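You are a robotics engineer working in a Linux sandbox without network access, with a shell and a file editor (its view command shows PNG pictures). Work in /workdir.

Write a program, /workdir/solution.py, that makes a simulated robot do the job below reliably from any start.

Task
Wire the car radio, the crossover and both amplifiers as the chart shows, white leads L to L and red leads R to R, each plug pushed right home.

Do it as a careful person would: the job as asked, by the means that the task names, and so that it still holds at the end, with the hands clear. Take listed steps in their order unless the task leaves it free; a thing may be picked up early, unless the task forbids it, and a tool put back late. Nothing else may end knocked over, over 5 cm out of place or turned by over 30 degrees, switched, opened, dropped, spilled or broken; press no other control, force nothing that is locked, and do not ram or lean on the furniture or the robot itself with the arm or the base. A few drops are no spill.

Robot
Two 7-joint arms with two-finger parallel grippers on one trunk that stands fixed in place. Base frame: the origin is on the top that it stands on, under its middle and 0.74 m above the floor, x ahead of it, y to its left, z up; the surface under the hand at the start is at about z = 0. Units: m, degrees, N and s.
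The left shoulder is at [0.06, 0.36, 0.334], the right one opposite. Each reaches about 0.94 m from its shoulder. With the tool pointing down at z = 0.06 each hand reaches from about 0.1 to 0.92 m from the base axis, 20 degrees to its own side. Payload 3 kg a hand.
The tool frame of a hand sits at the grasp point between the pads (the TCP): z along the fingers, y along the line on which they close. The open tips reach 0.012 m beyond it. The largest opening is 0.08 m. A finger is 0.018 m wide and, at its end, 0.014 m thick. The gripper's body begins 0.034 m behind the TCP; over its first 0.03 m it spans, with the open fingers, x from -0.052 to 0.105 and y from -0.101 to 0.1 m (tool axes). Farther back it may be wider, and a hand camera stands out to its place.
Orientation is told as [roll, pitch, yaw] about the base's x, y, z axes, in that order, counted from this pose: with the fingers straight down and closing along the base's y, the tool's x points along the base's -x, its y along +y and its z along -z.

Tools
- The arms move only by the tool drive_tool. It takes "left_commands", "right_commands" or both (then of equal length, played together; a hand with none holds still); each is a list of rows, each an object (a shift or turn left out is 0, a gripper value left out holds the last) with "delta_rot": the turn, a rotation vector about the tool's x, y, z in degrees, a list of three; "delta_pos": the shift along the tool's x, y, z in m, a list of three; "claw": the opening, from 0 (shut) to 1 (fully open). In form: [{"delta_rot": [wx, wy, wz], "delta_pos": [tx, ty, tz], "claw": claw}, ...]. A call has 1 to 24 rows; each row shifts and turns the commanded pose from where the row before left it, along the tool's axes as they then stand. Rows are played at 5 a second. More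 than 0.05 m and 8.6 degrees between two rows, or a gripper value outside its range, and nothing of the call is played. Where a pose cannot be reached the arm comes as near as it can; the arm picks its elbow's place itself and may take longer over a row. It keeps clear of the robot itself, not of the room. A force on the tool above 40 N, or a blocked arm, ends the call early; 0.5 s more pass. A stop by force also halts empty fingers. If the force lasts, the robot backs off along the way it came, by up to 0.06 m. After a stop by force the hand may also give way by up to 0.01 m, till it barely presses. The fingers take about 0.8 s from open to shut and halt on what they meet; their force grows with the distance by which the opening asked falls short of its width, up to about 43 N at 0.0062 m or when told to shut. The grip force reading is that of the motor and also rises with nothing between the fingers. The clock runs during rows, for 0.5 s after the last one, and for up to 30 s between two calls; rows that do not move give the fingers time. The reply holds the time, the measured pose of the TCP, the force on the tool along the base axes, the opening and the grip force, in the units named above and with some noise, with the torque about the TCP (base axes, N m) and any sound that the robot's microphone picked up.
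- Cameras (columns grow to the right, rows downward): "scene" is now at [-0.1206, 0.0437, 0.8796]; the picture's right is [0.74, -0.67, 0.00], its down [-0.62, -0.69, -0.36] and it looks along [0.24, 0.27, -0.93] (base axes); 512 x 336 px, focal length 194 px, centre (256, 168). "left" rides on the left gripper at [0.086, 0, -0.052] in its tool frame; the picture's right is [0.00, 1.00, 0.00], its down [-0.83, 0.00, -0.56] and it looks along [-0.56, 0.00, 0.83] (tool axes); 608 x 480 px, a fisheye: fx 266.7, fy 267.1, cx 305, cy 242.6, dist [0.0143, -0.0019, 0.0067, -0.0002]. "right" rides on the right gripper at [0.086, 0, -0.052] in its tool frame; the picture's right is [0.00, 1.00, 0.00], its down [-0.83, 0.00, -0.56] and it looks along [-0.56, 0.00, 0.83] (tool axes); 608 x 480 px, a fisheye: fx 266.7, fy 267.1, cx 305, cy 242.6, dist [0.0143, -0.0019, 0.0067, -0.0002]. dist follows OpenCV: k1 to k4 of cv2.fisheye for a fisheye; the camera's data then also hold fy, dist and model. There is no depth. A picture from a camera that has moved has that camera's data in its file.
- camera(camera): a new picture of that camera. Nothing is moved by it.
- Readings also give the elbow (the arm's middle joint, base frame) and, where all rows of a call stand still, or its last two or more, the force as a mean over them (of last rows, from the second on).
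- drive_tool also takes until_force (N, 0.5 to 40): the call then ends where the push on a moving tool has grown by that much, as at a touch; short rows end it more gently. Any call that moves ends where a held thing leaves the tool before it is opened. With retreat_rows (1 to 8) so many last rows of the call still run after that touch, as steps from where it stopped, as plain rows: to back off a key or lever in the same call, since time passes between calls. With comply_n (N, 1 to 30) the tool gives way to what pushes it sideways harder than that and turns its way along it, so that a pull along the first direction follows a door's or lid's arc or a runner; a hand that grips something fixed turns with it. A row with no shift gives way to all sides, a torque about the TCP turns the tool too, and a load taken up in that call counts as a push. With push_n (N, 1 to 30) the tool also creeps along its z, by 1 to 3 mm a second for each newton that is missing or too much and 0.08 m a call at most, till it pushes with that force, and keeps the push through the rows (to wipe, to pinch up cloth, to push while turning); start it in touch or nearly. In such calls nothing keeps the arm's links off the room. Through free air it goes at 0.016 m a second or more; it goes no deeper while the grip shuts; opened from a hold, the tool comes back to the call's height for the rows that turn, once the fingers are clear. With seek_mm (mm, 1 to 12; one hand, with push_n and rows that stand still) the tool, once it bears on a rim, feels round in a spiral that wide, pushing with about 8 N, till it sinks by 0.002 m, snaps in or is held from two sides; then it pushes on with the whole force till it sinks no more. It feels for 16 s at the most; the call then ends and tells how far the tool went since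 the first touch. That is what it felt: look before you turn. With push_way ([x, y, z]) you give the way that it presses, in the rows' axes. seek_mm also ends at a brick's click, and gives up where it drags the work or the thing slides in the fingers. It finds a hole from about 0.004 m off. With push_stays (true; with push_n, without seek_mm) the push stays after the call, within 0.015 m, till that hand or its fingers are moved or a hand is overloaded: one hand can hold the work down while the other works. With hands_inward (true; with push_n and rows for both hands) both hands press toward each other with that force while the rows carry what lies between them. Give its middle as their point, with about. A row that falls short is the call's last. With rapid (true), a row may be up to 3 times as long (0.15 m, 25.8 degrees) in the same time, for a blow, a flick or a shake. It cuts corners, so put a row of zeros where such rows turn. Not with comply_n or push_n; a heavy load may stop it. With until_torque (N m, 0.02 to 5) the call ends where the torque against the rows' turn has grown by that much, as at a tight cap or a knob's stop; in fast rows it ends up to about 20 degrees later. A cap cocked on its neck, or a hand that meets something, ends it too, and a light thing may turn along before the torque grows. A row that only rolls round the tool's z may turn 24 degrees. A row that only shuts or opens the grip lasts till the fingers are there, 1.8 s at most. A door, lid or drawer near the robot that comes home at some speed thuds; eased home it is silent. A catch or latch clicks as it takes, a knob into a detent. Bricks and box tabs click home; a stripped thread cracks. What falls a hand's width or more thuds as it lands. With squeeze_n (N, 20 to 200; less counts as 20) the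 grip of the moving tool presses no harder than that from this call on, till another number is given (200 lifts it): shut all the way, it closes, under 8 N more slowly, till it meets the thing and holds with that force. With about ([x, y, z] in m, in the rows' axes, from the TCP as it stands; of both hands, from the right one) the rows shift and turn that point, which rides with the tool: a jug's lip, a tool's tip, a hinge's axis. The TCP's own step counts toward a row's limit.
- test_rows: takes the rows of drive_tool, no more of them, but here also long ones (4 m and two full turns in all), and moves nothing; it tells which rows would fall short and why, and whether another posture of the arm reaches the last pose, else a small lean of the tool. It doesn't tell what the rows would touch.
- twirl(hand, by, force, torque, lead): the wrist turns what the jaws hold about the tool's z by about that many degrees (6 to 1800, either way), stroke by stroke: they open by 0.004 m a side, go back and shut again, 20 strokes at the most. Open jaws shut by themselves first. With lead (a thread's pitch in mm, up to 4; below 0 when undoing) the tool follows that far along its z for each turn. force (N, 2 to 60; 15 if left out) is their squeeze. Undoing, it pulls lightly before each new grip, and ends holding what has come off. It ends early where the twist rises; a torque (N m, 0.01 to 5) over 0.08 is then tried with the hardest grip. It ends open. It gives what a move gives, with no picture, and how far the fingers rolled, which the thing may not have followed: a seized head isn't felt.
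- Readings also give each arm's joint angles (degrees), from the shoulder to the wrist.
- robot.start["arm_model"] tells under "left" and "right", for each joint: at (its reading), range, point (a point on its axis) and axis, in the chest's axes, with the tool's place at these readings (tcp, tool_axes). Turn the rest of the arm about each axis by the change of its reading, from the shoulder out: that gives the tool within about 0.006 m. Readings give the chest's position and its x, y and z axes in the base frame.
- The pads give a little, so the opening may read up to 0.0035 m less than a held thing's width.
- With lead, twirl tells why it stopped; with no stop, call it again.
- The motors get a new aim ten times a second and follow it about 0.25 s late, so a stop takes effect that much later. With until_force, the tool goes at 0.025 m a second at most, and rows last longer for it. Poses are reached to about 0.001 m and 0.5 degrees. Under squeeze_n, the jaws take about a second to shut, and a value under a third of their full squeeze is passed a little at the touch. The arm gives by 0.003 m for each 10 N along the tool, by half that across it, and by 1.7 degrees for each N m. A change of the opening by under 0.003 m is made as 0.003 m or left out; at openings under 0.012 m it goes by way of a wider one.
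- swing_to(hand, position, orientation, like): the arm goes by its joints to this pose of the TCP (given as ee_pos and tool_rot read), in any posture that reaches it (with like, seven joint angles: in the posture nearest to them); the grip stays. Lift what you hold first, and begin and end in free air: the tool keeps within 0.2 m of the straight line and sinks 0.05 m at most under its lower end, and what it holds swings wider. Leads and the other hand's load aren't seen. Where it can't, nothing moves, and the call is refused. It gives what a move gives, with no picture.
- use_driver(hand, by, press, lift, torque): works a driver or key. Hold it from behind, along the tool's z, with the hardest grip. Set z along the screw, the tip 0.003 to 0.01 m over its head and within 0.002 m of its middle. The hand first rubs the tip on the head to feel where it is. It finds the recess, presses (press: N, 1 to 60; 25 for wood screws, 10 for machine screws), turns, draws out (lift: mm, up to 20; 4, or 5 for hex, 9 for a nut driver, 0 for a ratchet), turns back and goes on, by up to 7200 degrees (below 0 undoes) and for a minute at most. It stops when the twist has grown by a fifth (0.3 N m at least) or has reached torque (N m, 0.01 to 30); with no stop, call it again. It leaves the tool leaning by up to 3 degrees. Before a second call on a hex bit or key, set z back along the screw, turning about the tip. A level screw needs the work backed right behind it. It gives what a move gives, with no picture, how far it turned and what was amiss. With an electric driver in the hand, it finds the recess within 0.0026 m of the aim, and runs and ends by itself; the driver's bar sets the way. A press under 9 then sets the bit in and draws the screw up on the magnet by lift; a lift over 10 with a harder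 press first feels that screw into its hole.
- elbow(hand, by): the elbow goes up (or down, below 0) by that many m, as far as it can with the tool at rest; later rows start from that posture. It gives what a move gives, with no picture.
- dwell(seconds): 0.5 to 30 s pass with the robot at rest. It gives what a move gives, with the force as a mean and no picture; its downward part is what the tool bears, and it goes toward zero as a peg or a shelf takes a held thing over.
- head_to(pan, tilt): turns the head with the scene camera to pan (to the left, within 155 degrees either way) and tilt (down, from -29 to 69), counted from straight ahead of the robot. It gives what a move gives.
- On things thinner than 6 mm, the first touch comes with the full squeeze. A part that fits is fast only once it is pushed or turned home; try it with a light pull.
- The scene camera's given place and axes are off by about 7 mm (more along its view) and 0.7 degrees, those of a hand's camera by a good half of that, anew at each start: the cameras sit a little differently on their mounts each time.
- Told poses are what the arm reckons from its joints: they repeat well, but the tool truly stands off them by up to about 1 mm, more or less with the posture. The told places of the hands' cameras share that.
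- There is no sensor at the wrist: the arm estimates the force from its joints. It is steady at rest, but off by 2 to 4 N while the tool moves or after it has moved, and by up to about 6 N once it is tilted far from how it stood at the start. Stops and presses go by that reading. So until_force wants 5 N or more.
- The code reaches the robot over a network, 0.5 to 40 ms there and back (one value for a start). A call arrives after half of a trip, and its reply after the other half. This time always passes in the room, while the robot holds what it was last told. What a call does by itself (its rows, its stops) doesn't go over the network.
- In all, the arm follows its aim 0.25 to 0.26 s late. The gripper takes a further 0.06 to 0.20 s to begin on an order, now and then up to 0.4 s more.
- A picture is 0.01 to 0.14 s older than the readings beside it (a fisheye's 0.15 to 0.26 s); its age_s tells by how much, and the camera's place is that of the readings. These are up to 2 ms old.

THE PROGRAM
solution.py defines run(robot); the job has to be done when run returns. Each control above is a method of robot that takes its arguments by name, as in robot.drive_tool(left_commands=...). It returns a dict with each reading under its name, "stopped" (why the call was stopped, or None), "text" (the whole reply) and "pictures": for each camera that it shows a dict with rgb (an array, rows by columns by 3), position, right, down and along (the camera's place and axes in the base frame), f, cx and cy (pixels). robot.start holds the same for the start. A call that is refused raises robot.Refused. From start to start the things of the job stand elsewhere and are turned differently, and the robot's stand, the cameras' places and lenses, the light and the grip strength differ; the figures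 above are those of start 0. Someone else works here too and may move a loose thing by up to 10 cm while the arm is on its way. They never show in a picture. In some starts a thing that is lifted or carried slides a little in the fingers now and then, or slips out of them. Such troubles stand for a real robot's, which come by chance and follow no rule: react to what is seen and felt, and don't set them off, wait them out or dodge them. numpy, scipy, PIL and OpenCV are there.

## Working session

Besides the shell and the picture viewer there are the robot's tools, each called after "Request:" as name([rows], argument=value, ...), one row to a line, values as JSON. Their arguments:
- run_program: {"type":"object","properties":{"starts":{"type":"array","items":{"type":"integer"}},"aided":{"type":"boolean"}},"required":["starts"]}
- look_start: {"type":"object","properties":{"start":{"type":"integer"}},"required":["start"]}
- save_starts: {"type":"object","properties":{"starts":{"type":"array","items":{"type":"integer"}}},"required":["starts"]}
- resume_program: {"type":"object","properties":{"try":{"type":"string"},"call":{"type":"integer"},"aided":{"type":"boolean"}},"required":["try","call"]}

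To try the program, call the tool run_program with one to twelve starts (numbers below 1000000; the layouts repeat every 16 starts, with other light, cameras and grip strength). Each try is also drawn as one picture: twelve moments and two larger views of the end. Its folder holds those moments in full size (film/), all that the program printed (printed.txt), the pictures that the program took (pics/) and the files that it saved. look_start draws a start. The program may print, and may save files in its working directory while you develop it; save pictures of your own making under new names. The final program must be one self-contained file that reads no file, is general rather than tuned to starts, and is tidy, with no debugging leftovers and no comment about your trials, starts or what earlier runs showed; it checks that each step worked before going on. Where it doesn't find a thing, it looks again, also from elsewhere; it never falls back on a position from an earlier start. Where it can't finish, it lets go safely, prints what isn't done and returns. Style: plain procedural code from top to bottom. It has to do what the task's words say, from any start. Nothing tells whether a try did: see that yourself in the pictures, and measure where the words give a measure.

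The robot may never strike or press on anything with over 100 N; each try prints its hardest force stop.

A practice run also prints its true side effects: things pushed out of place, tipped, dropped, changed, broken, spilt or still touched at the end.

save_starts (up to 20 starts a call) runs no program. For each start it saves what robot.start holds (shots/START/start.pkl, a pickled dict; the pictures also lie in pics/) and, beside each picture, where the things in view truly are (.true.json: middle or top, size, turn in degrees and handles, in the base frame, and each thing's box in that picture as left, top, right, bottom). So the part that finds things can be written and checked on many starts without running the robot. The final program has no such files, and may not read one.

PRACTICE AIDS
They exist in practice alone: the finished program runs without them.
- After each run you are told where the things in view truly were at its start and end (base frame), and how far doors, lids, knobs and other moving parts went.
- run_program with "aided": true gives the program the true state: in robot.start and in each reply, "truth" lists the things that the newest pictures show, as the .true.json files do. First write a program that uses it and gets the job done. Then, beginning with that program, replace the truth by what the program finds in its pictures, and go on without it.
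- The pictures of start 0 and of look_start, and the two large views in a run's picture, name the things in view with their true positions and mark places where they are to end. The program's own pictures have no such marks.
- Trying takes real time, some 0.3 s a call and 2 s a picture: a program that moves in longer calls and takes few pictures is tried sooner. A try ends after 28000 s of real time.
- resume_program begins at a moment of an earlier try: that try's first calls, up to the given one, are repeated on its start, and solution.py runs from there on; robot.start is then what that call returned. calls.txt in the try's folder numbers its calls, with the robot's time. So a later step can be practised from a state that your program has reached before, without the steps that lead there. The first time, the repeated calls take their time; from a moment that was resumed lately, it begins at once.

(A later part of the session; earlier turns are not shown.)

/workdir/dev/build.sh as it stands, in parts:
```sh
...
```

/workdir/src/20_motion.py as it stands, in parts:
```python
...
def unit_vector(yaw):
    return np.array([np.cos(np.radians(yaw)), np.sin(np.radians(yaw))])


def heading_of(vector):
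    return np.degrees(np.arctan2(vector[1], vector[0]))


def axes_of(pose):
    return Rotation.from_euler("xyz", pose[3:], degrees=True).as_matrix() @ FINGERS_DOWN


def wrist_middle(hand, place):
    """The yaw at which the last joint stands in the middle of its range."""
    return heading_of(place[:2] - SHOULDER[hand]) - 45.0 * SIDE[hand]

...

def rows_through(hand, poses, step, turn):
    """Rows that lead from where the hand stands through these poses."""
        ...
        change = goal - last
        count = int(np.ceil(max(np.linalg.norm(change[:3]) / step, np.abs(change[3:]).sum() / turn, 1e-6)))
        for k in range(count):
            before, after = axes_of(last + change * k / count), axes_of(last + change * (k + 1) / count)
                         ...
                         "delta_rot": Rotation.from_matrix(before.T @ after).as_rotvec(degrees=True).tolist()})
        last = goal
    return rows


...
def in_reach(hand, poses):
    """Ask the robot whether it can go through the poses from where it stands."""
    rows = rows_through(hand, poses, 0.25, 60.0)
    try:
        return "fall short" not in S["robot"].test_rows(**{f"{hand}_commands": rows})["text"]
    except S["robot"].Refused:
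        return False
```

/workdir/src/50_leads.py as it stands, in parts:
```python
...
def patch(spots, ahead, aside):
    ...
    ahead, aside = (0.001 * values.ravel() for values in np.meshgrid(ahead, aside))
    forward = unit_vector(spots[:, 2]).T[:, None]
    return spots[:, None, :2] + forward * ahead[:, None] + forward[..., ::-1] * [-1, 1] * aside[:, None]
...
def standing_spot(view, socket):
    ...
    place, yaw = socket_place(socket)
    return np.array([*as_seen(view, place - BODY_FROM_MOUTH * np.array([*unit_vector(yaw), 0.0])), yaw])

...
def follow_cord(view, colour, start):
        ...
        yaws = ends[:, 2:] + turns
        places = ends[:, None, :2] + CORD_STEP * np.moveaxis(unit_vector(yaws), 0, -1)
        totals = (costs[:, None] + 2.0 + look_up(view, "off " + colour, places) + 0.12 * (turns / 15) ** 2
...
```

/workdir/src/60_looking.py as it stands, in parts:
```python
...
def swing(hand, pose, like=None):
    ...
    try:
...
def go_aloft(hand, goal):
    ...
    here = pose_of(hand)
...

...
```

View /workdir/tmp/a.png

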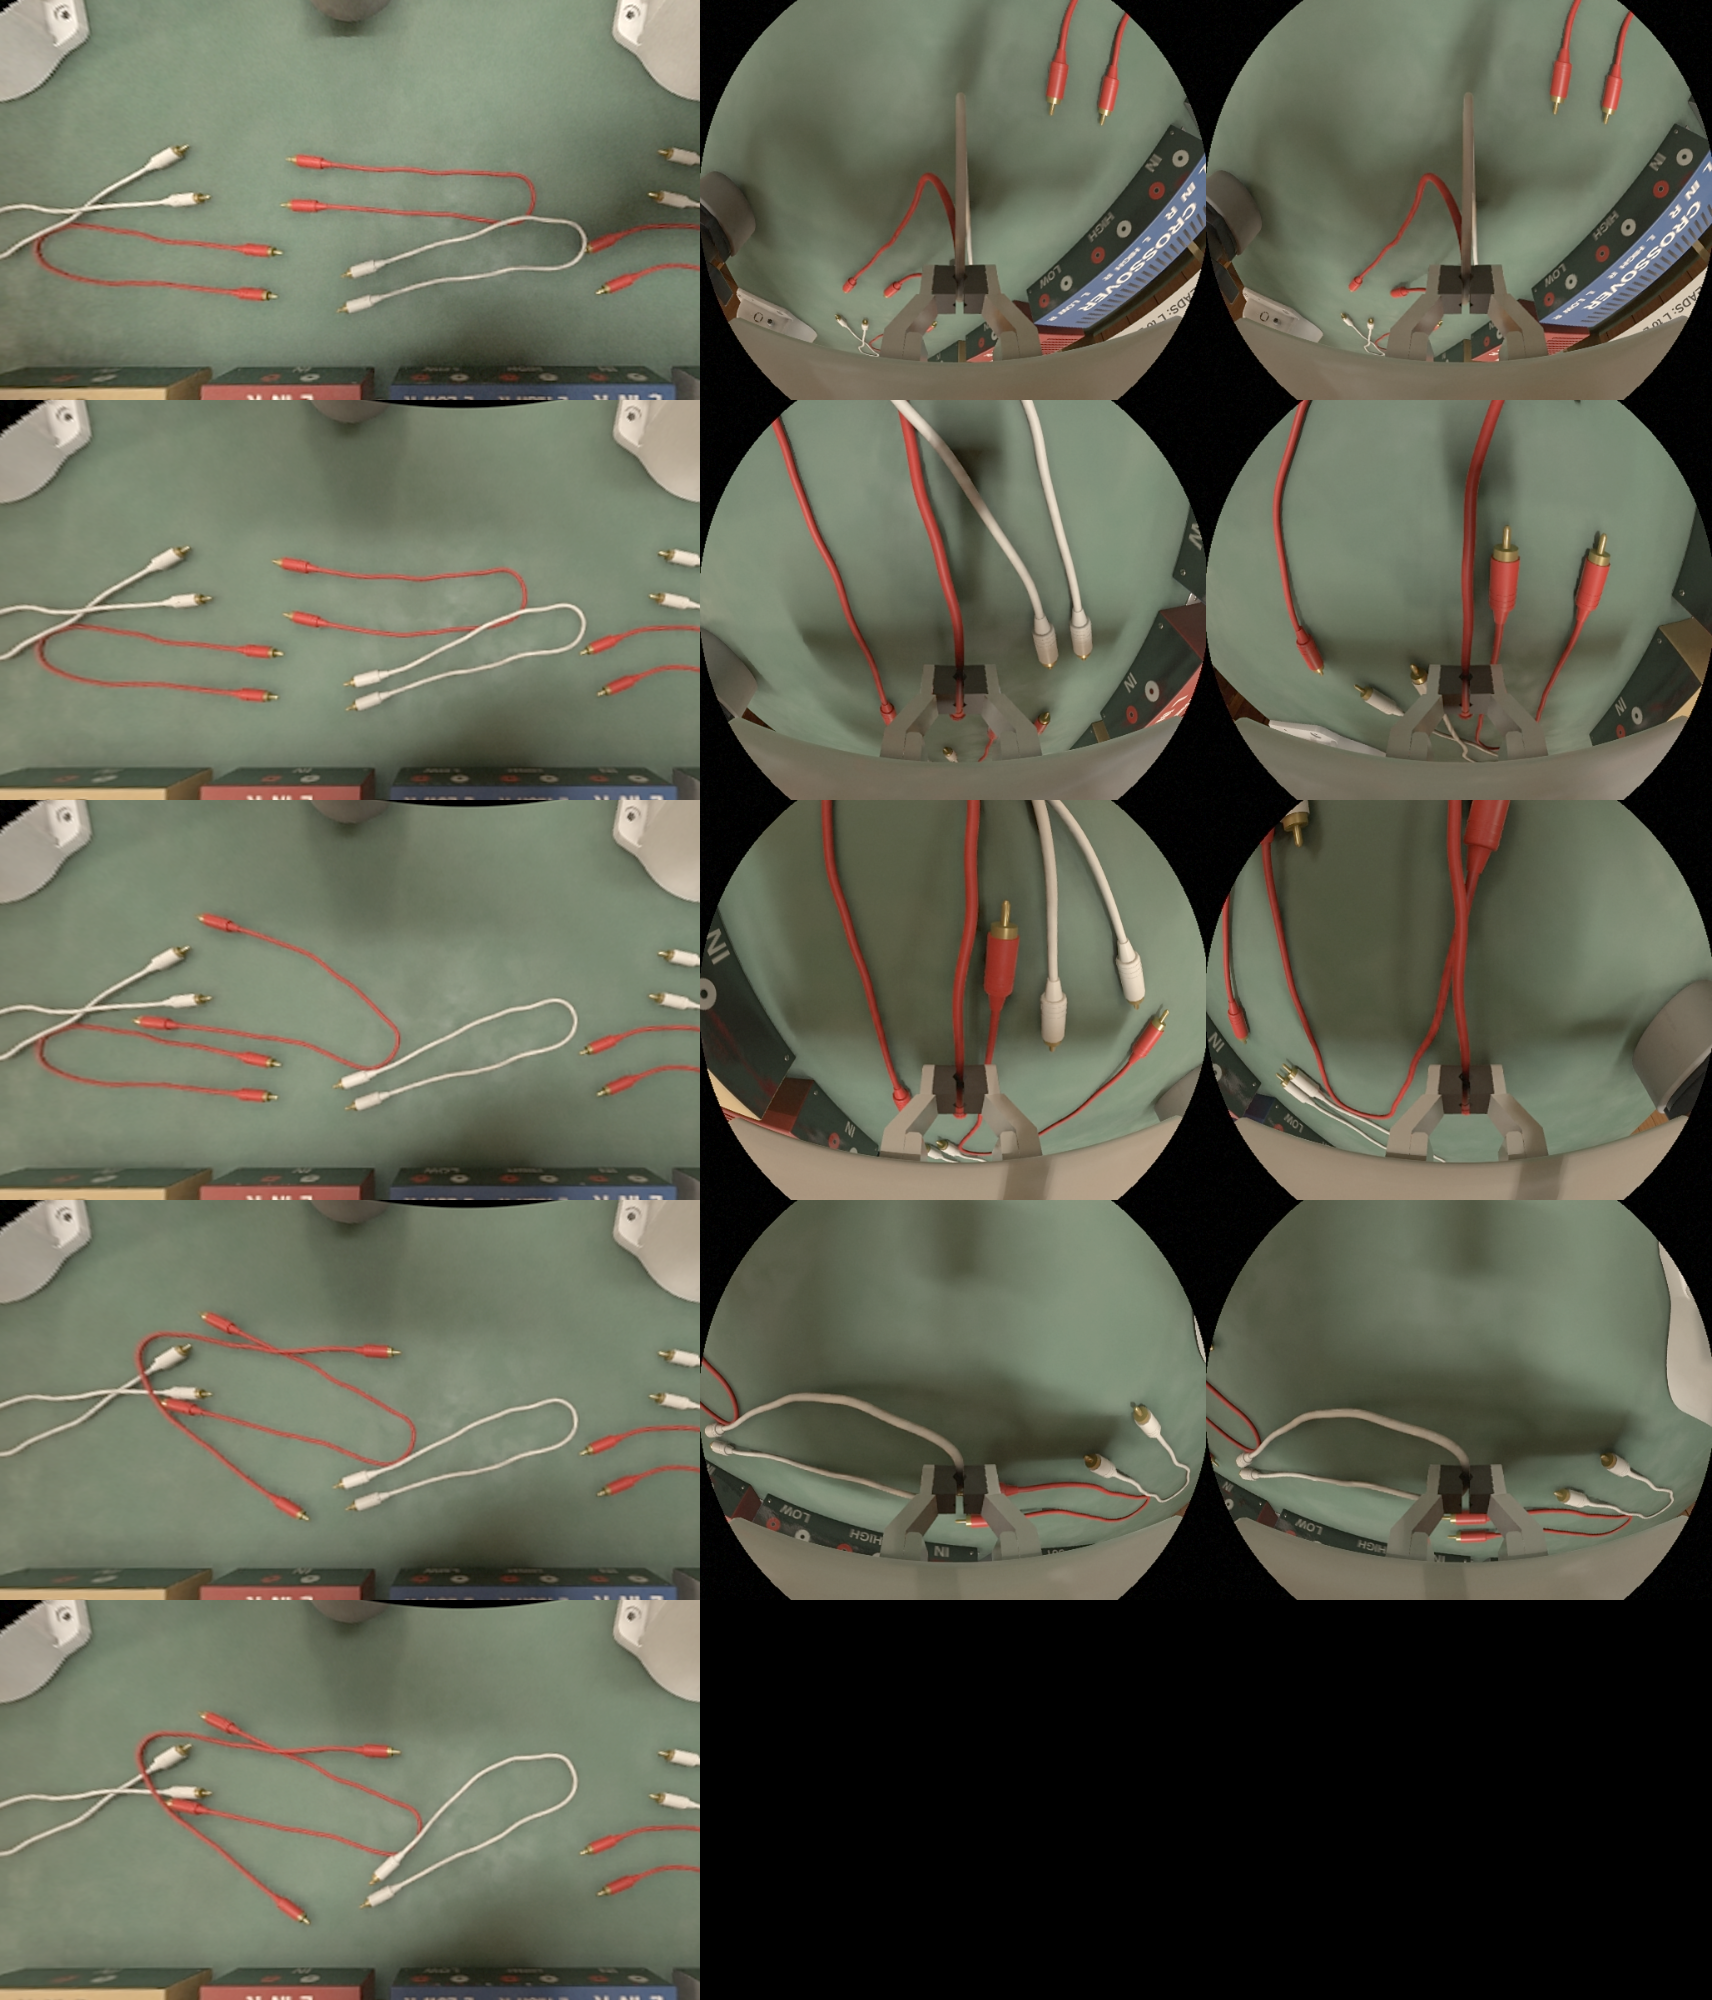

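```bash
cd /workdir && cat > src/10_head.py <<'E'
"""Wire the car radio, the crossover and both amplifiers with the six audio leads.

The hand cameras are calibrated on the sockets. Then, again and again, the table is
surveyed, the leads are traced, and one plug is carried to its socket and pushed home.
A plug that cannot be taken where it lies is first drawn into the open.

Poses are [x, y, z, roll, pitch, yaw] and spots on the table are [x, y, yaw],
in the base frame, in metres and degrees. A socket is (pair, colour).
"""
import itertools

import cv2
import numpy as np
from scipy.optimize import least_squares, minimize
from scipy.spatial.transform import Rotation

HANDS = ("left", "right")
COLOURS = ("white", "red")

# The chart: which pair of sockets is joined to which. White is L, red is R.
CHART = (("low", "bass"), ("high", "treble"), ("radio", "in"))

# The units: depth, width and height, and the middle of each socket pair along the front.
UNITS = {
    "radio": {"size": (0.150, 0.172, 0.050), "pairs": {"radio": 0.0}},
    "crossover": {"size": (0.100, 0.246, 0.050), "pairs": {"in": 0.082, "high": 0.0, "low": -0.082}},
    "treble": {"size": (0.130, 0.136, 0.050), "pairs": {"treble": 0.0}},
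    "bass": {"size": (0.160, 0.190, 0.056), "pairs": {"bass": 0.0}},
}
SOCKET_SIDE = {"white": 0.018, "red": -0.018}
SOCKET_HEIGHT = 0.030

# The leads. A plug's place is the middle of its body.
PLUG_RADIUS = 0.006
CORD_RADIUS = 0.002
BODY_TO_TIP = 0.025
BODY_TO_MOUTH = 0.016
CORD_LENGTH = 0.435
CORD_STEP = 0.005
LOST_CORD = 70.0

# The robot.
SHOULDER = {"left": np.array([0.06, 0.36]), "right": np.array([0.06, -0.36])}
SHOULDER_HEIGHT = 0.334
HEAD_POST = np.array([-0.01, 0.0])
SIDE = {"left": 1, "right": -1}
OTHER = {"left": "right", "right": "left"}
FINGERS_DOWN = np.diag([-1.0, 1.0, -1.0])
OPENING = {"plug": 0.022, "cord": 0.016}
HELD_WIDTH = {"plug": (0.009, 0.0125), "cord": (0.002, 0.0055)}
CARRY_HEIGHT = 0.056
HOVER_HEIGHT = 0.090

# What the program knows so far; filled in by run().
S = {}
E
python3 - <<'E'
import re
s=open('/workdir/src/20_motion.py').read()
s=s.replace('''    return np.array([np.cos(np.radians(yaw)), np.sin(np.radians(yaw))])''','''    return np.stack([np.cos(np.radians(yaw)), np.sin(np.radians(yaw))], axis=-1)''')
s=s.replace("np.arctan2(vector[1], vector[0])","np.arctan2(vector[..., 1], vector[..., 0])")
s=s.replace('from_euler("xyz", pose[3:], degrees','from_euler("xyz", pose[..., 3:], degrees')
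s=s.replace("heading_of(place[:2] - SHOULDER[hand])","heading_of(place[..., :2] - SHOULDER[hand])")
s=s.replace('''def rows_through(''','''def in_the_open(hand, pose):
    """The nearest pose at which the hand can turn freely, away from the arms' bases, the head's post and the fronts."""
    place = pose[:2].copy()
    if pose[2] < 0.07:
        place[0] = min(place[0], front_line() - 0.047)
    for centre, radius in ((HEAD_POST, 0.19), (SHOULDER[OTHER[hand]], 0.20), (SHOULDER[hand], 0.293)):
        offset = place - centre
        place = centre + offset * max(1.0, radius / np.linalg.norm(offset))
    return np.array([*place, *pose[2:]])


def route(hand, start, goal):
    """Poses that lead from one pose to another through the open."""
    first, last = in_the_open(hand, start), in_the_open(hand, goal)
    count = int(np.linalg.norm(last[:2] - first[:2]) / 0.11) + 1
    return [in_the_open(hand, first + (last - first) * k / count) for k in range(count + 1)] + [goal]


def rows_through(''')
s=s.replace('''        count = int(np.ceil(max(np.linalg.norm(change[:3]) / step, np.abs(change[3:]).sum() / turn, 1e-6)))
''','''        count = int(np.ceil(max(np.linalg.norm(change[:3]) / step, np.abs(change[3:]).sum() / turn) - 1e-4))
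''')
s=s.replace('''        last = goal
    return rows
''','''        last = goal
    return rows or [{}]
''')
s=s.replace('''    rows = rows_through(hand, poses, 0.25, 60.0)
    try:
        return "fall short" not in S["robot"].test_rows(**{f"{hand}_commands": rows})["text"]
''','''    rows = rows_through(hand, poses, 0.25, 90.0)[:24]
    try:
        return "fall short" not in S["robot"].test_rows(**{f"{hand}_commands": rows})["text"]
''')
open('/workdir/src/20_motion.py','w').write(s)
s=open('/workdir/src/50_leads.py').read()
s=s.replace("BODY_FROM_MOUTH","BODY_TO_MOUTH").replace("unit_vector(spots[:, 2]).T[:, None]","unit_vector(spots[:, 2])[:, None]").replace("np.moveaxis(unit_vector(yaws), 0, -1)","unit_vector(yaws)")
s+='''

def trace_leads(views):
    """The leads, each as its two ends. An end is a loose plug, a plug in a socket, or None if it was not seen."""
    leads = []
    for colour in COLOURS:
        ends = [{"colour": colour, "socket": socket} for socket in S["plugged"] if socket[1] == colour]
        ends += loose_plugs(views, colour)
        links = cord_links(views, ends)
        ends += [None] * (6 - len(ends))
        ranked = sorted((sum(links.get(pair, (LOST_CORD,))[0] + unlikeness(ends[pair[0]], ends[pair[1]])
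                             for pair in pairs), pairs) for pairs in pairings(list(range(6))))
        for first, second in ranked[0][1]:
            for pair in ((first, second), (second, first)):
                if pair in links:
                    ends[pair[0]]["cord"] = links[pair][1]
            rival = min(cost for cost, pairs in ranked if (first, second) not in pairs)
            leads.append({"colour": colour, "ends": (ends[first], ends[second]), "margin": rival - ranked[0][0],
                          "cost": links.get((first, second), (LOST_CORD,))[0]})
    return leads


def partner_of(socket):
    return next((link[link[0] == socket[0]], socket[1]) for link in CHART if socket[0] in link)


def unlikeness(first, second):
    """What speaks against two ends being of one lead, apart from the cords."""
    cost = 0.0
    for end, other in ((first, second), (second, first)):
        if end and "socket" in end:
            partner = partner_of(end["socket"])
            if (other or {}).get("socket") != (partner if partner in S["plugged"] else None):
                cost += 20.0
    if first and second and "spot" in first and "spot" in second:
        now = np.array([first["spot"][:2], second["spot"][:2]])
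        if any(np.abs(now - before).max() < 0.008 or np.abs(now[::-1] - before).max() < 0.008 for before in S["pairs seen"]):
            cost -= 20.0
    return cost
'''
open('/workdir/src/50_leads.py','w').write(s)
s=open('/workdir/src/60_looking.py').read()
s=s.replace('''    arrived = move(hand, [raised(here, max(here[2], 0.16)), goal], opening=0.08)
''','''    clear = raised(here, max(here[2], HOVER_HEIGHT))
    arrived = move(hand, [clear] + route(hand, clear, goal))
''').replace('other = HANDS[hand == "left"]','other = OTHER[hand]').replace('HANDS[first == "left"]','OTHER[first]')
s=s.replace('''        for hand in sorted(HANDS, key=lambda hand: -SIDE[hand] * pose_of("left")[1] if pose_of("left")[1] < 0.33 else SIDE[hand]):
            go_aloft(hand, lookout(hand, {"left": 0.33, "right": -0.17}[hand] + shift, height))
''','''        goals = {"left": 0.33 + shift, "right": -0.17 + shift}
        for hand in sorted(HANDS, key=lambda hand: SIDE[hand] * (pose_of(hand)[1] - goals[hand])):
            go_aloft(hand, lookout(hand, goals[hand], height))
''')
open('/workdir/src/60_looking.py','w').write(s)
E
cat > src/70_planning.py <<'E'


# ---------------------------------------------------------------- choosing a grip

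def hand_outline(opening):
    """Points on the fingers and on the underside of the hand, in the tool's axes."""
    fingers = [(x, side * (opening / 2 + thick), z) for x in (-0.009, 0.009) for side in (-1, 1)
               for thick, z in ((0.014, 0.012), (0.020, -0.018), (0.024, -0.034))]
    body = [(side * x, y, z) for side in (-1, 1) for x, z in ((0.022, -0.034), (0.031, -0.044))
            for y in np.linspace(-0.101, 0.101, 29)]
    return np.array(fingers + body + [(x, y, -0.045) for x in (0.06, 0.105) for y in (-0.03, 0.03)])


def hand_clearance(poses, opening):
    """How far the hand stays from the units, the arms' bases and the head's post at each pose."""
    points = poses[:, None, :3] + hand_outline(opening) @ np.swapaxes(axes_of(poses), 1, 2)
    gaps = [np.linalg.norm(points[..., :2] - centre, axis=-1) - radius
            for centre, radius in ((HEAD_POST, 0.075), (SHOULDER["left"], 0.09), (SHOULDER["right"], 0.09))]
    for unit, (x, y, _) in S["units"].items():
        _, width, height = UNITS[unit]["size"]
        gaps.append(np.max([x - 0.002 - points[..., 0], np.abs(points[..., 1] - y) - width / 2 - 0.01,
                            points[..., 2] - height], axis=0))
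    return np.min(gaps, axis=(0, 2))


def reach_margin(hand, poses):
    """How far inside the arm's comfortable reach each pose lies, judged by the wrist's place and turn."""
    along = axes_of(poses)[..., 2]
    flange = poses[:, :3] - 0.21 * along - [*SHOULDER[hand], SHOULDER_HEIGHT]
    outward = flange * [1.0, 1.0, 0.0]
    outward -= (outward * along).sum(axis=1, keepdims=True) * along
    wrist = flange - 0.088 * outward / np.linalg.norm(outward, axis=1, keepdims=True)
    turn = np.abs(wrap(poses[:, 5] - wrist_middle(hand, poses)))
    wall = S["units"]["crossover"][1] + 0.44 - poses[:, 1]
    return np.min([0.708 - np.linalg.norm(wrist, axis=1), np.linalg.norm(wrist[:, :2], axis=1) - 0.198,
                   (155.0 - turn) / 500.0, wall], axis=0)


def grip_poses(kind, spots, styles):
    """The poses that grip at these spots with the fingers just off the table, and how far below the TCP they hold.

    A style is the shift along the plug or cord, the turn from its heading, the pitch and the roll.
    """
    shift, turn, pitch, roll = styles.T
    poses = np.column_stack([spots[:, :2] + shift[:, None] * unit_vector(spots[:, 2]),
                             np.zeros(len(styles)), roll, pitch, spots[:, 2] + turn])
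    downward = -axes_of(poses)[:, 2]
    poses[:, 2] = np.abs(downward) @ [0.009, OPENING[kind] / 2 + 0.014, 0.012] + 0.0005
    below = (poses[:, 2] - (PLUG_RADIUS if kind == "plug" else CORD_RADIUS)) / downward[:, 2]
    poses[:, :2] -= below[:, None] * axes_of(poses)[:, :2, 2]
    return poses, below


def finger_clutter(view, kind, spots, styles):
    """How many square millimetres of other cords and plugs lie where the fingers would come down."""
    middles = np.column_stack([spots[:, :2] + styles[:, :1] * unit_vector(spots[:, 2]), spots[:, 2] + styles[:, 1]])
    aside = np.arange(1.0, 500 * OPENING[kind] + 16.0, 2.0)
    points = patch(middles, np.arange(-10.0, 11.0, 2.0), np.concatenate([aside, -aside]))
    beside = ((points - spots[:, None, :2]) * unit_vector(spots[:, 2] + 90.0)[:, None]).sum(axis=-1)
    outside = np.abs(beside) > (0.0100 if kind == "plug" else 0.0065)
    return 4.0 * (ramp(look_up(view, "clutter", points), 0.3, 0.8) * outside).sum(axis=1)


def gap_to_standing(points):
    """How far each of these points of the table lies from the nearest plug that stands in a socket."""
    gaps = np.ones(points.shape[:-1])
    for socket in S["plugged"]:
        offset = points - socket_place(socket)[0][:2]
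        gaps = np.minimum(gaps, np.hypot(np.minimum(offset[..., 0] + 0.032, 0.0), offset[..., 1]) - PLUG_RADIUS)
    return gaps


def nearest_view(views, spot):
    return min(views, key=lambda view: abs(view["picture"]["position"][1] - spot[1]))


def grips_at(views, kind, spot):
    """For each hand the best grips on a plug or a cord at this spot: an upright one and one in any style."""
    if kind == "plug":
        choices = ((0.0, -0.004), (0, 10, -10, 20, -20), (0, -9, 12, 24), (0, 2.5, -2.5, 5, -5, 8, -8))
    else:
        choices = ((0.0,), (0, 15, -15, 30, -30), (0, -9, 12, 24), (0,))
    styles = np.array(list(itertools.product(*choices)), float)
    costs = np.abs(styles) @ [40.0, 0.02, 0.04, 0.08]
    styles, costs = np.vstack([styles, styles + [0, 180, 0, 0]]), np.concatenate([costs, costs + 0.1])
    spots = np.tile(spot, (len(styles), 1))
    poses, below = grip_poses(kind, spots, styles)
    clutter = finger_clutter(nearest_view(views, spot), kind, spots, styles)
    outer = 500 * OPENING[kind] + 21.0
    fingers = patch(poses[:, [0, 1, 5]], (-9, 0, 9), np.linspace(-outer, outer, 9))
    usable = ((clutter < 25) & (hand_clearance(poses, OPENING[kind]) > 0.0005) & (gap_to_standing(fingers).min(axis=1) > 0.001)
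              & ((below < 0.0105) | (kind == "cord")))
    if kind == "plug":
        usable &= gap_to_standing(patch(spot[None], (-20, -10, 0, 10, 22), (0,))).min() > 0.004
    costs = costs + 0.03 * clutter
    upright = (np.abs(styles[:, 1]) < 90) & (styles[:, 2] < 15) & (kind == "plug")
    grips = []
    for hand in HANDS:
        margin = reach_margin(hand, poses)
        totals = costs + ramp(margin, 0.03, 0.0) * 0.3
        for failed_hand, pose, weight in S["failures"]:
            alike = (np.linalg.norm(poses[:, :2] - pose[:2], axis=1) < 0.015) & (failed_hand in (hand, None))
            totals = totals + alike * weight * (1.0 + (np.abs(wrap(poses[:, 3:] - pose[3:])).max(axis=1) < 8))
        for group in (upright, ~upright):
            allowed = np.flatnonzero(usable & group & (margin > 0) & (totals < 4.0))
            if len(allowed):
                best = allowed[totals[allowed].argmin()]
                grips.append({"hand": hand, "kind": kind, "spot": spot, "style": styles[best], "cost": totals[best],
                              "pose": make_pose(hand, poses[best, :3], *poses[best, :2:-1]), "upright": upright[best]})
    return grips


# ---------------------------------------------------------------- choosing what to do next

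def socket_pose(hand, socket, hold, gap):
    """The pose that holds the plug in line with the socket, with its tip this far from the mouth.

    The hold is how far the plug lies ahead of the TCP and below it, and the pitch at which it is level.
    """
    mouth, yaw = socket_place(socket)
    pose = make_pose(hand, mouth, yaw, hold[2])
    pose[:3] -= (BODY_TO_TIP + gap) * np.array([*unit_vector(yaw), 0.0]) + axes_of(pose) @ [-hold[0], 0.0, hold[1]]
    return pose


def reaches_socket(hand, socket):
    return reach_margin(hand, socket_pose(hand, socket, (0.0, 0.0065, 0.0), -0.009)[None])[0] > 0.003


def open_jobs(leads):
    """The leads to work on, each with a loose end and the sockets that this end may go to."""
    begun, free = [], []
    for lead in leads:
        unused = [(pair, lead["colour"]) for link in CHART for pair in link
                  if not any((other, lead["colour"]) in S["plugged"] for other in link)]
        for end, other in (lead["ends"], lead["ends"][::-1]):
            if other and "socket" in other:
                if not (end and "socket" in end) and partner_of(other["socket"]) not in S["plugged"]:
                    begun.append({"lead": lead, "end": end, "other": other, "sockets": [partner_of(other["socket"])]})
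            elif end and "spot" in end and unused:
                free.append({"lead": lead, "end": end, "other": other, "sockets": unused})
    return begun or free


def plugging_plans(views, jobs):
    """The ways to take a plug straight to a socket, the best first."""
    plans = []
    for job in jobs:
        for grip in grips_at(views, "plug", job["end"]["spot"]) if job["end"] else ():
            hand, pose = grip["hand"], grip["pose"]
            for socket in job["sockets"]:
                if grip["upright"] and reaches_socket(hand, socket):
                    goal = socket_pose(hand, socket, (0.0, 0.0065, pose[4]), 0.022)
                    link = (socket_place(socket)[0] + socket_place(partner_of(socket))[0]) / 2
                    cost = (grip["cost"] + 1.0 * np.linalg.norm(goal[:2] - pose[:2]) + 2.0 * abs(link[1] - pose[1])
                            + 0.004 * abs(goal[5] - pose[5]) + 0.8 * abs(goal[1] - SHOULDER[hand][1])
                            + 0.01 * job["lead"]["cost"] + 4.0 * (front_line() - pose[0])
                            + S["misses"].count((hand, socket)))
                    plans.append({"job": job, "grip": grip, "socket": socket, "goal": goal, "cost": cost})
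    return sorted(plans, key=lambda plan: plan["cost"])


def free_room(views, job):
    """A map of the distance to the nearest cord or plug, apart from the end of the lead that is to be moved."""
    ys = views[0]["corner"][1] + 0.001 * np.arange(views[0]["clutter"].shape[1])
    nearest = np.argmin([np.abs(ys - view["picture"]["position"][1]) for view in views], axis=0)
    taken = (np.choose(nearest, [view["clutter"] for view in views]) > 0.6).astype(np.uint8)
    if job["end"]:
        own = np.vstack([patch(job["end"]["spot"][None], (25, 0), (0,))[0], job["end"].get("cord", np.zeros((0, 3)))[:40, :2]])
        cells = np.round((own - views[0]["corner"]) * 1000).astype(np.int32)[:, ::-1].copy()
        cv2.polylines(taken, [cells], False, 0, 13)
        cv2.polylines(taken, [cells[:3]], False, 0, 21)
    return {"corner": views[0]["corner"], "room": cv2.distanceTransform(1 - taken, cv2.DIST_L2, 3) / 1000.0}


def spot_badness(spots, room, hands):
    """How far each spot is from one where a plug is easily taken by one of these hands; 0 at best."""
    poses = np.column_stack([spots[:, :2], np.full(len(spots), 0.0125), np.zeros((len(spots), 2)), spots[:, 2]])
    reach = np.max([reach_margin(hand, poses) for hand in hands], axis=0)
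    corners = patch(spots, (-30, 30), (-100, -50, 0, 50, 100))
    robot = np.min([np.linalg.norm(corners - centre, axis=-1).min(axis=1) for centre in (HEAD_POST, *SHOULDER.values())], axis=0)
    space = look_up(room, "room", patch(spots, (-12, 0, 12), (-18, 0, 18))).min(axis=1)
    return (np.maximum(0.03 - reach, 0.0) / 0.03 + np.maximum(0.125 - robot, 0.0) / 0.03
            + np.maximum(corners[..., 0].max(axis=1) + 0.012 - front_line(), 0.0) / 0.05 + 2.0 * ramp(space, 0.025, 0.0))


def shifting_plans(views, jobs):
    """The ways to draw an end of a lead into the open, by its plug or by its cord, the best first."""
    plans = []
    for job in jobs:
        if job["end"]:
            plug, cord = job["end"]["spot"], job["end"].get("cord", np.zeros((0, 3))) + [0.0, 0.0, 180.0]
            holds = [("plug", plug, 0.0)]
        elif len(job["other"].get("cord", ())):
            cord = job["other"]["cord"][::-1]
            plug, holds = cord[0], []
        else:
            continue
        holds += [("cord", cord[k], 0.023 + k * CORD_STEP) for k in range(3, min(len(cord), 64), 2)]
        grips = [dict(grip, cost=grip["cost"] + 8.0 * behind + 0.3 * (kind == "cord"), behind=behind)
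                 for kind, spot, behind in holds for grip in grips_at(views, kind, spot)]
        room = free_room(views, job)
        hands = [hand for hand in HANDS if any(reaches_socket(hand, socket) for socket in job["sockets"])]
        for grip in sorted(grips, key=lambda grip: grip["cost"])[:12]:
            plans += best_shift(job, grip, plug, room, hands)
    return sorted(plans, key=lambda plan: plan["cost"])


def best_shift(job, grip, plug, room, hands):
    """Where to take this grip so that the plug comes to lie well: a list of one plan, or of none."""
    hand, pose = grip["hand"], grip["pose"]
    rigid = grip["behind"] < 0.075
    moves = np.array(list(itertools.product(np.arange(0.13, 0.355, 0.02) - pose[0], np.arange(-0.30, 0.31, 0.02),
                                            (0, 30, -30, 60, -60, 90, -90) if rigid else (0,))))
    arm = plug[:2] - pose[:2]
    if not rigid:
        # A plug far behind the fingers trails them like a cart.
        course, length = heading_of(-moves[:, :2]), np.linalg.norm(moves[:, :2], axis=1)
        before = wrap(heading_of(arm) - course)
        after = 2 * np.degrees(np.arctan(np.tan(np.radians(before) / 2) * np.exp(-length / np.linalg.norm(arm))))
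        moves[:, 2] = after - before
    goals = np.column_stack([pose[:2] + moves[:, :2], np.tile([pose[2] + 0.008, 0.0, pose[4]], (len(moves), 1)), pose[5] + moves[:, 2]])
    spots = np.column_stack([goals[:, :2] + np.linalg.norm(arm) * unit_vector(heading_of(arm) + moves[:, 2]), plug[2] + moves[:, 2]])
    costs = (spot_badness(spots, room, hands) + 2.0 * np.linalg.norm(moves[:, :2], axis=1) + 0.004 * np.abs(moves[:, 2])
             + ramp(look_up(room, "room", goals[:, None, :2])[:, 0], 0.025, 0.0) * 0.3)
    usable = ((reach_margin(hand, goals) > 0.005) & (np.abs(goals[:, 5] - wrist_middle(hand, goals)) < 155)
              & (hand_clearance(goals, OPENING["plug"]) > 0.004) & (np.linalg.norm(spots[:, :2] - plug[:2], axis=1) > 0.03))
    if job["other"] and "socket" in job["other"]:
        anchor = socket_place(job["other"]["socket"])[0][:2] - [0.06, 0.0]
        usable &= np.linalg.norm(goals[:, :2] - anchor, axis=1) < CORD_LENGTH - grip["behind"] - 0.07
    if not usable.any():
        return []
    best = np.flatnonzero(usable)[costs[usable].argmin()]
    return [{"job": job, "grip": grip, "goal": goals[best], "cost": grip["cost"] + costs[best]}]
E
cat > src/80_acting.py <<'E'


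# ---------------------------------------------------------------- handling

def holds(hand, kind):
    return HELD_WIDTH[kind][0] < reading(hand, "width") < HELD_WIDTH[kind][1]


def let_go(hand, kind="plug"):
    """Open the fingers a little and lift them straight off."""
    drive(hand, [{"claw": OPENING[kind] / 0.08}])
    move(hand, [raised(pose_of(hand), HOVER_HEIGHT)], step=0.025)


def note_failure(grip, weight, either_hand=True):
    S["failures"].append((None if either_hand else grip["hand"], grip["pose"], weight))


def first_in_reach(plans):
    """The best of the plans that the robot says it can follow, with the other hand out of its way."""
    for plan in plans[:6]:
        grip, goal = plan["grip"], plan["goal"]
        hand, pose = grip["hand"], grip["pose"]
        make_room(hand, [pose[1], goal[1]])
        poses = route(hand, pose_of(hand), raised(pose, HOVER_HEIGHT)) + [pose]
        poses += route(hand, raised(pose, CARRY_HEIGHT), raised(goal, CARRY_HEIGHT)) + [goal]
        if in_reach(hand, poses):
            return plan
        log("not in reach", hand, pose.round(3), goal.round(3))
        note_failure(grip, 0.7, either_hand=False)
    return None


def spot_from_close(view, grip, colour):
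    """The spot to grip as the hovering hand sees it, or None if the thing is no longer there."""
    spot = grip["spot"]
    if grip["kind"] == "plug":
        near = [plug for plug in find_plugs(view) if plug["colour"] == colour and plug["score"] > 0.5
                and np.linalg.norm(plug["spot"][:2] - spot[:2]) < 0.014 and abs(wrap(plug["spot"][2] - spot[2])) < 25]
        return near[0]["spot"] if near else None
    offsets = np.array(list(itertools.product(np.arange(-0.014, 0.0141, 0.0005), range(-15, 16, 5))))
    spots = np.column_stack([spot[:2] + offsets[:, :1] * unit_vector(spot[2] + 90.0), spot[2] + offsets[:, 1]])
    along = np.arange(-12, 13, 3)
    scores = (look_up(view, colour, patch(spots, along, (-1.5, 0, 1.5))).mean(axis=1)
              - 0.5 * look_up(view, colour, patch(spots, along, (-4.5, 4.5))).mean(axis=1) - 15.0 * np.abs(offsets[:, 0]))
    return spots[scores.argmax()] if scores.max() > 0.4 else None


def take(grip, colour):
    """Look again from close by and grip; the hold that this gives, or None."""
    hand, kind, style = grip["hand"], grip["kind"], grip["style"][None]
    if not move(hand, route(hand, pose_of(hand), raised(grip["pose"], HOVER_HEIGHT)), opening=OPENING[kind]):
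        log("hover not reached", S["reply"]["stopped"], pose_of(hand).round(3))
        note_failure(grip, 1.0, either_hand=False)
        return None
    view = table_view(photograph(hand), grip["spot"][:2] - 0.07, (0.14, 0.14))
    spot = spot_from_close(view, grip, colour)
    if spot is None or finger_clutter(view, kind, spot[None], style)[0] > 45:
        log("not as planned", spot, None if spot is None else finger_clutter(view, kind, spot[None], style)[0])
        note_failure(grip, 0.7)
        return None
    pose = grip_poses(kind, spot[None], style)[0][0]
    pose = make_pose(hand, pose[:3], *pose[:2:-1])
    move(hand, [raised(pose, pose[2] + 0.018)], step=0.025)
    move(hand, [pose], step=0.006, until_force=10)
    here = pose_of(hand)
    if here[2] < pose[2] + (0.003 if kind == "plug" else 0.0015):
        drive(hand, [{"claw": 0.0}], squeeze_n=200 if kind == "plug" else 20)
        if holds(hand, kind):
            offset = axes_of(here).T @ ([*spot[:2], PLUG_RADIUS] - here[:3])
            log("took", kind, "moved by", ((spot - grip["spot"]) * [1000, 1000, 1]).round(1), "miss", (here - pose).round(4), reading(hand, "width"))
            return np.array([-offset[0], offset[2], here[4]])
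    log("no grip", (here - pose).round(4), reading(hand, "width"), S["reply"]["stopped"])
    note_failure(grip, 0.8)
    let_go(hand, kind)
    return None


def carry(hand, kind, goal):
    """Bring what the hand holds over the other leads and down to the goal; True if it is still held there."""
    lifted = raised(pose_of(hand), CARRY_HEIGHT)
    poses = [lifted] + route(hand, lifted, raised(goal, CARRY_HEIGHT)) + [goal]
    arrived = move(hand, poses, step=0.03)
    if not arrived:
        log("carry ended", S["reply"]["stopped"], pose_of(hand).round(3), reading(hand, "width"))
    return arrived and holds(hand, kind)


def shift_lead(plan):
    hand, kind = plan["grip"]["hand"], plan["grip"]["kind"]
    if take(plan["grip"], plan["job"]["lead"]["colour"]) is not None:
        carry(hand, kind, plan["goal"])
        let_go(hand, kind)
        note_failure(plan["grip"], 0.3)


def lay_down(hand):
    """Put a plug that is held in front of a socket back on the table."""
    if holds(hand, "plug"):
        here = pose_of(hand)
        inward = 0.12 * np.sign(S["units"]["crossover"][1] * 0.5 - here[1])
        carry(hand, "plug", raised(in_the_open(hand, here + [-0.07, inward, 0, 0, 0, 0]), 0.022))
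    let_go(hand)


def push_home(hand, socket, hold):
    """Set the pin on the socket and push; True if the plug snapped in."""
    for step in (0.01, 0.002):
        move(hand, [socket_pose(hand, socket, hold, 0.002)], step=step)
    way = (axes_of(pose_of(hand)).T @ [*unit_vector(socket_place(socket)[1]), 0.0]).round(4).tolist()
    home = socket_pose(hand, socket, hold, BODY_TO_MOUTH - BODY_TO_TIP)
    drive(hand, [{}, {}, {}], push_n=15, push_way=way, seek_mm=6)
    log("push", S["reply"].get("heard"), ((pose_of(hand) - home)[:3] * 1000).round(1), reading(hand, "force"), (S["reply"]["stopped"] or "")[:110])
    return "snap" in str(S["reply"].get("heard"))


def plug_in(plan):
    hand, socket = plan["grip"]["hand"], plan["socket"]
    hold = take(plan["grip"], socket[1])
    if hold is None:
        return
    photograph(hand)
    if carry(hand, "plug", socket_pose(hand, socket, hold, 0.022)):
        note(photograph(hand), hold, socket)
        if push_home(hand, socket, hold):
            S["plugged"].append(socket)
            let_go(hand)
            return
        move(hand, [socket_pose(hand, socket, hold, 0.022)], step=0.01)
    S["misses"].append((hand, socket))
    lay_down(hand)


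def run(robot):
    S.update(robot=robot, reply=robot.start, mount={hand: np.zeros(6) for hand in HANDS}, units={}, plugged=[],
             failures=[], misses=[])
    S["pairs seen"] = []
    if not (find_units() and measure_sockets()):
        print("Not done: the units and their sockets were not found.")
        return
    for _ in range(30):
        views = survey()
        leads = trace_leads(views)
        S["pairs seen"] = [np.array([end["spot"][:2] for end in lead["ends"]]) for lead in leads
                           if lead["margin"] > 20 and all(end and "spot" in end for end in lead["ends"])]
        jobs = open_jobs(leads)
        plan = first_in_reach(plugging_plans(views, jobs)) or first_in_reach(shifting_plans(views, jobs))
        show(views, leads, plan)
        if plan is None:
            break
        plug_in(plan) if "socket" in plan else shift_lead(plan)
    for hand in HANDS:
        go_aloft(hand, lookout(hand, station(hand)))
    print(len(S["plugged"]), "plugs are in")
E
cat > dev/debug.py <<'E'


import pickle, time
np.set_printoptions(suppress=True, linewidth=200)
DBG = {"round": 0, "notes": [], "states": []}
def log(*a):
    with open("log.txt", "a") as f: print("   ", *a, file=f)
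def note(picture, hold, socket):
    DBG["notes"].append((picture, hold, socket, dict(S["units"]), DBG["round"])); pickle.dump(DBG["notes"], open("notes.pkl", "wb"))
def name(end):
    return "none" if end is None else end["socket"][0] if "socket" in end else "(%.3f %.3f %d)" % (*end["spot"][:2], wrap(end["spot"][2]))
def show(views, leads, plan):
    DBG["round"] += 1
    DBG["states"].append({k: (list(v) if isinstance(v, list) else dict(v)) for k, v in S.items() if k not in ("robot", "reply")} | {"pictures": [v["picture"] for v in views]})
    pickle.dump(DBG["states"][-1], open("state%02d.pkl" % DBG["round"], "wb"))
    corner = views[0]["corner"]; grid = level_grid(corner, (400, 1140), 0.001, 0.006)
    nearest = np.argmin([np.abs(grid[..., 1] - v["picture"]["position"][1]) for v in views], axis=0)
    im = np.choose(nearest[..., None], [sample(v["picture"], grid) for v in views])
    im = (255 * (np.clip(im, 0, 255) / 255) ** 0.7).astype(np.uint8).copy()
    px = lambda q: np.ascontiguousarray(np.round((np.asarray(q)[..., :2] - corner) * 1000).astype(np.int32)[..., ::-1])
    for k, lead in enumerate(leads):
        col = [(0, 0, 255), (0, 200, 255), (255, 0, 255)][k % 3]
        for end in lead["ends"]:
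            if end and "spot" in end: cv2.circle(im, tuple(px(end["spot"] + [*(0.03 * unit_vector(end["spot"][2])), 0]).tolist()), 3, col, -1)
        for end in lead["ends"][:1] if lead["cost"] < LOST_CORD else lead["ends"]:
            if end and "cord" in end:
                for q in px(end["cord"][::2]): cv2.circle(im, tuple(q.tolist()), 1, col, -1)
    text = "%d t=%d in=%d" % (DBG["round"], S["reply"]["clock"], len(S["plugged"]))
    if plan:
        g = plan["grip"]; spot = g["pose"][None, [0, 1, 5]]
        cv2.polylines(im, [px(patch(spot, (-9, 9), (-25, 25))[0][[0, 1, 3, 2]])], True, (0, 255, 0), 1)
        cv2.arrowedLine(im, tuple(px(g["pose"]).tolist()), tuple(px(plan["goal"]).tolist()), (255, 255, 0), 1, tipLength=0.05)
        text += " %s %s %s %s cost %.1f -> %s" % (g["hand"], g["kind"], g["pose"][[0, 1, 5]].round(3), g["style"], plan["cost"], plan.get("socket") or plan["goal"][[0, 1, 5]].round(2))
    cv2.putText(im, text, (5, 18), 0, 0.6, (255, 255, 0), 1)
    cv2.imwrite("round%02d.png" % DBG["round"], im[..., ::-1])
    with open("log.txt", "a") as f:
        print(text, "|", " ".join("%s%d/%d" % (l["colour"][0], l["cost"], l["margin"]) for l in leads), file=f)
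E
dev/build.sh dev/debug.py && python3 dev/t_cal.py && cat > dev/t8.py <<'E'
exec(open('/workdir/dev/off.py').read())
np.set_printoptions(suppress=True,linewidth=200)
for D in DATA:
    P=load(D); yc=S['units']['crossover'][1]; t=time.time(); S.update(plugged=[],failures=[],misses=[]); S['pairs seen']=[]
    views=[table_view(P[k],(0.03,yc-0.62),(0.4,1.14)) for k in (0,4,5)]
    for v in views: v['plugs']=find_plugs(v)
    mark_cords(views); leads=trace_leads(views); jobs=open_jobs(leads); t1=time.time()-t
    pp=plugging_plans(views,jobs); t2=time.time()-t
    ok={id(p['job']) for p in pp}; bad=[j for j in jobs if id(j) not in ok]
    print(D,len(ok),'direct of',len(jobs),'%.1f %.1f'%(t1,t2))
    for j in bad:
        t=time.time(); sp=shifting_plans(views,[j]); 
        print('   ',j['end']['spot'].round(3),*([sp[0]['grip'][k] for k in ('hand','kind','style')]+[round(sp[0]['grip']['behind'],3),sp[0]['goal'][[0,1,5]].round(2),round(sp[0]['cost'],1)] if sp else ['NONE']),'%.1fs'%(time.time()-t))
E
python3 dev/t8.py
```

```text
_start0 [29, 29, 30, 30] rms 0.14 r 0.4006 0.240 -0.3 (6,-8) c 0.4003 0.274 -0.2 (0,-6) t 0.4004 -0.220 0.2 (-1,-6) b 0.4004 -0.410 0.1 (-8,1) [ 1. -5.  9.] [ 3. -1. -9.] 2.4s
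_start1 [31, 31, 30, 30] rms 0.14 r 0.3984 0.240 0.2 (-5,0) c 0.3985 0.174 -0.0 (0,8) t 0.3988 -0.220 0.1 (-3,0) b 0.3990 -0.410 0.1 (-7,5) [-4. -1. -5.] [-2.  0.  1.] 2.4s
_start3 [36, 36, 36, 36] rms 0.23 r 0.3988 0.240 -0.0 (0,-6) c 0.3990 0.075 0.1 (2,3) t 0.3993 -0.220 0.2 (-2,-2) b 0.3993 -0.410 0.3 (-5,3) [ 3. -4. -7.] [-1. -3.  1.] 2.5s
_start4 [35, 35, 34, 34] rms 0.15 r 0.4003 0.240 0.1 (-5,-6) c 0.4001 0.274 -0.1 (5,0) t 0.4000 -0.220 0.1 (3,-3) b 0.4002 -0.410 0.1 (1,0) [ 0.  2. -5.] [ 4. -3.  3.] 2.6s
_start7 [30, 30, 31, 31] rms 0.21 r 0.3980 0.240 -0.2 (7,-3) c 0.3983 0.274 0.1 (-2,-1) t 0.3985 -0.220 -0.0 (-3,-3) b 0.3985 -0.410 0.5 (-6,2) [ 0. -4.  8.] [ 0. -2. -4.] 2.5s
_start9 [29, 29, 36, 36] rms 0.22 r 0.3997 0.240 0.3 (11,-10) c 0.3995 0.074 -0.0 (-5,-16) t 0.3996 -0.220 0.2 (-6,-5) b 0.3998 -0.410 -0.1 (-11,2) [ 2. -4. 14.] [-1.  3. -6.] 2.7s
start11 [37, 37, 37, 37] rms 0.11 r 0.3993 0.240 0.1 (1,0) c 0.3992 0.024 -0.0 (4,5) t 0.3992 -0.220 -0.0 (0,-6) b 0.3992 -0.410 0.2 (-5,0) [-3. -6. -3.] [ 2.  2. -2.] 2.7s
start12 [34, 33, 34, 33] rms 0.26 r 0.3999 0.240 0.0 (5,-4) c 0.3998 0.274 0.0 (-5,1) t 0.3998 -0.220 0.1 (-4,-2) b 0.3999 -0.410 0.3 (-7,3) [-2. -5.  2.] [-2.  3.  0.] 2.5s
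start13 [34, 34, 34, 34] rms 0.18 r 0.3997 0.240 0.1 (-4,-3) c 0.3999 0.275 -0.0 (-1,-4) t 0.3997 -0.220 -0.1 (0,-9) b 0.3997 -0.410 -0.1 (-1,-3) [-0. -2. -1.] [ 2. -1.  2.] 2.5s
start14 [34, 34, 34, 34] rms 0.26 r 0.4008 0.240 -0.0 (-1,-4) c 0.4007 0.274 -0.1 (3,2) t 0.4006 -0.220 0.2 (2,0) b 0.4007 -0.410 -0.1 (0,4) [ 1. -2. -3.] [-2. -2. -0.] 2.4s
runs/009_start0 7 direct of 12 1.9 2.2
    [  0.206   0.461 270.6  ] right plug [  0. -20.  24.   0.] 0.0 [  0.27   0.16 220.6 ] 2.2 0.3s
    [  0.25    0.462 270.6  ] right plug [ 0.  0. 24.  0.] 0.0 [  0.27   0.16 240.6 ] 1.9 0.3s
    [  0.387   0.125 291.   ] right cord [  0. 210.  24.   0.] 0.068 [  0.25   0.17 141.  ] 2.7 0.3s
    [  0.39    0.336 268.8  ] left cord [ 0.  0. -9.  0.] 0.218 [  0.35   0.69 -48.69] 5.0 0.2s
    [  0.16    0.022 103.2  ] left cord [0. 0. 0. 0.] 0.158 [   0.17    0.05 -253.11] 2.1 0.2s
runs/010_start1 10 direct of 12 1.8 2.1
    [  0.23    0.321 256.8  ] right cord [ 0.  0. 24.  0.] 0.138 [  0.21   0.22 258.33] 3.0 0.2s
    [  0.188   0.334 256.8  ] right cord [  0. -30.   0.   0.] 0.068 [  0.17   0.18 223.8 ] 2.1 0.3s
runs/010_start3 9 direct of 12 1.9 2.2
    [  0.197  -0.284 121.8  ] left cord [ 0. 15.  0.  0.] 0.068 [   0.29   -0.26 -221.  ] 1.3 0.5s
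    [  0.203   0.208 237.   ] right cord [0. 0. 0. 0.] 0.058 [  0.17   0.18 237.  ] 1.0 0.4s
    [  0.378   0.137 264.   ] left cord [ 0. 15.  0.  0.] 0.228 [ 0.35  0.46 -8.72] 5.1 0.2s
runs/010_start4 8 direct of 12 1.9 2.2
    [  0.163  -0.001 118.8  ] left cord [  0. 180.   0.   0.] 0.238 [   0.15   -0.03 -147.56] 3.0 0.2s
    [  0.209   0.349 268.2  ] right cord [  0. -30.   0.   0.] 0.068 [  0.17   0.19 201.2 ] 2.7 0.3s
    [  0.253   0.347 268.2  ] right cord [  0. 180.  -9.   0.] 0.058 [ 0.13  0.22 88.2 ] 1.7 0.5s
    [  0.383   0.333 279.   ] left cord [  0. 165.  -9.   0.] 0.118 [ 0.25  0.71 97.24] 2.9 0.2s
runs/010_start7 7 direct of 12 1.9 2.2
    [  0.303   0.46  268.2  ] left cord [ 0. 15.  0.  0.] 0.158 [  0.33   0.47 -91.71] 2.6 0.2s
    [  0.346   0.457 266.4  ] left cord [ 0.  0. -9.  0.] 0.148 [  0.15   0.71 -37.83] 2.5 0.2s
    [  0.381   0.044 243.   ] right cord [0. 0. 0. 0.] 0.248 [ 0.15  0.09 62.13] 4.6 0.2s
    [  0.12    0.019 118.8  ] left cord [0. 0. 0. 0.] 0.058 [   0.19   -0.13 -239.2 ] 1.0 0.8s
    [ 0.376 -0.059 84.   ] left cord [  0. 180.   0.   0.] 0.208 [   0.13    0.04 -204.2 ] 3.7 0.2s
runs/010_start9 8 direct of 12 2.0 2.3
    [  0.174   0.101 243.   ] right cord [0. 0. 0. 0.] 0.048 [  0.25   0.14 234.  ] 1.0 0.5s
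    [  0.135   0.122 244.8  ] right cord [0. 0. 0. 0.] 0.098 [  0.35   0.14 174.33] 1.8 0.3s
    [  0.104  -0.025 261.   ] left cord [  0. -30.   0.   0.] 0.068 [   0.23    0.04 -129.  ] 1.7 0.4s
    [  0.147  -0.03  261.   ] left cord [  0. -15.   0.   0.] 0.068 [   0.23    0.03 -114.  ] 1.3 0.6s
runs/009_start11 10 direct of 12 1.9 2.2
    [ 0.311 -0.277 67.2  ] left plug [  0. 180.   0.   5.] 0.0 [   0.27   -0.12 -112.8 ] 0.9 0.3s
    [ 0.35  -0.296 69.   ] left plug [  0. 200.   0.   8.] 0.0 [  0.27  -0.12 -91.  ] 1.8 0.4s
runs/010_start12 7 direct of 12 1.9 2.3
    [  0.185   0.368 247.8  ] right cord [  0. -30.   0.   0.] 0.038 [  0.29   0.26 213.  ] 1.7 0.5s
    [  0.226   0.36  255.   ] right cord [  0. -15.   0.   0.] 0.038 [  0.29   0.28 240.  ] 1.4 0.4s
    [ 0.104  0.038 79.2  ] left cord [ 0. 15.  0.  0.] 0.138 [   0.25   -0.26 -210.86] 2.4 0.2s
    [  0.386   0.118 232.2  ] NONE 0.0s
    [ 0.381 -0.094 72.   ] left cord [  0. 180.   0.   0.] 0.178 [   0.13   -0.   -207.03] 3.0 0.2s
runs/010_start13 7 direct of 12 1.8 2.1
    [  0.167   0.402 250.2  ] right cord [ 0.  0. 12.  0.] 0.058 [  0.33   0.39 214.2 ] 2.0 0.5s
    [  0.095   0.015 103.8  ] left cord [ 0. 30.  0.  0.] 0.058 [   0.23   -0.1  -225.  ] 1.6 0.5s
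    [  0.137   0.025 105.   ] left cord [ 0. 15.  0.  0.] 0.048 [   0.23   -0.08 -234.  ] 1.2 0.6s
    [ 0.386  0.012 87.   ] right cord [  0. 165.  12.   0.] 0.218 [  0.15   0.08 119.34] 4.2 0.2s
    [  0.318   0.451 283.8  ] left cord [ 0.  0. -9.  0.] 0.048 [  0.27   0.68 -73.2 ] 1.7 0.4s
runs/010_start14 8 direct of 12 1.9 2.2
    [  0.204   0.338 288.   ] left cord [  0. 180.  24.   0.] 0.218 [ 0.27  0.41 39.1 ] 5.5 0.2s
    [  0.374   0.052 282.   ] left cord [  0. -15.  -9.   0.] 0.058 [  0.23  -0.03 -87.2 ] 1.8 0.3s
    [ 0.365 -0.052 73.2  ] left cord [  0. 180.   0.   0.] 0.198 [   0.17   -0.04 -178.65] 3.1 0.2s
    [  0.376   0.342 243.   ] left cord [ 0.  0. -9.  0.] 0.238 [ 0.15  0.7  28.1 ] 4.6 0.2s
```

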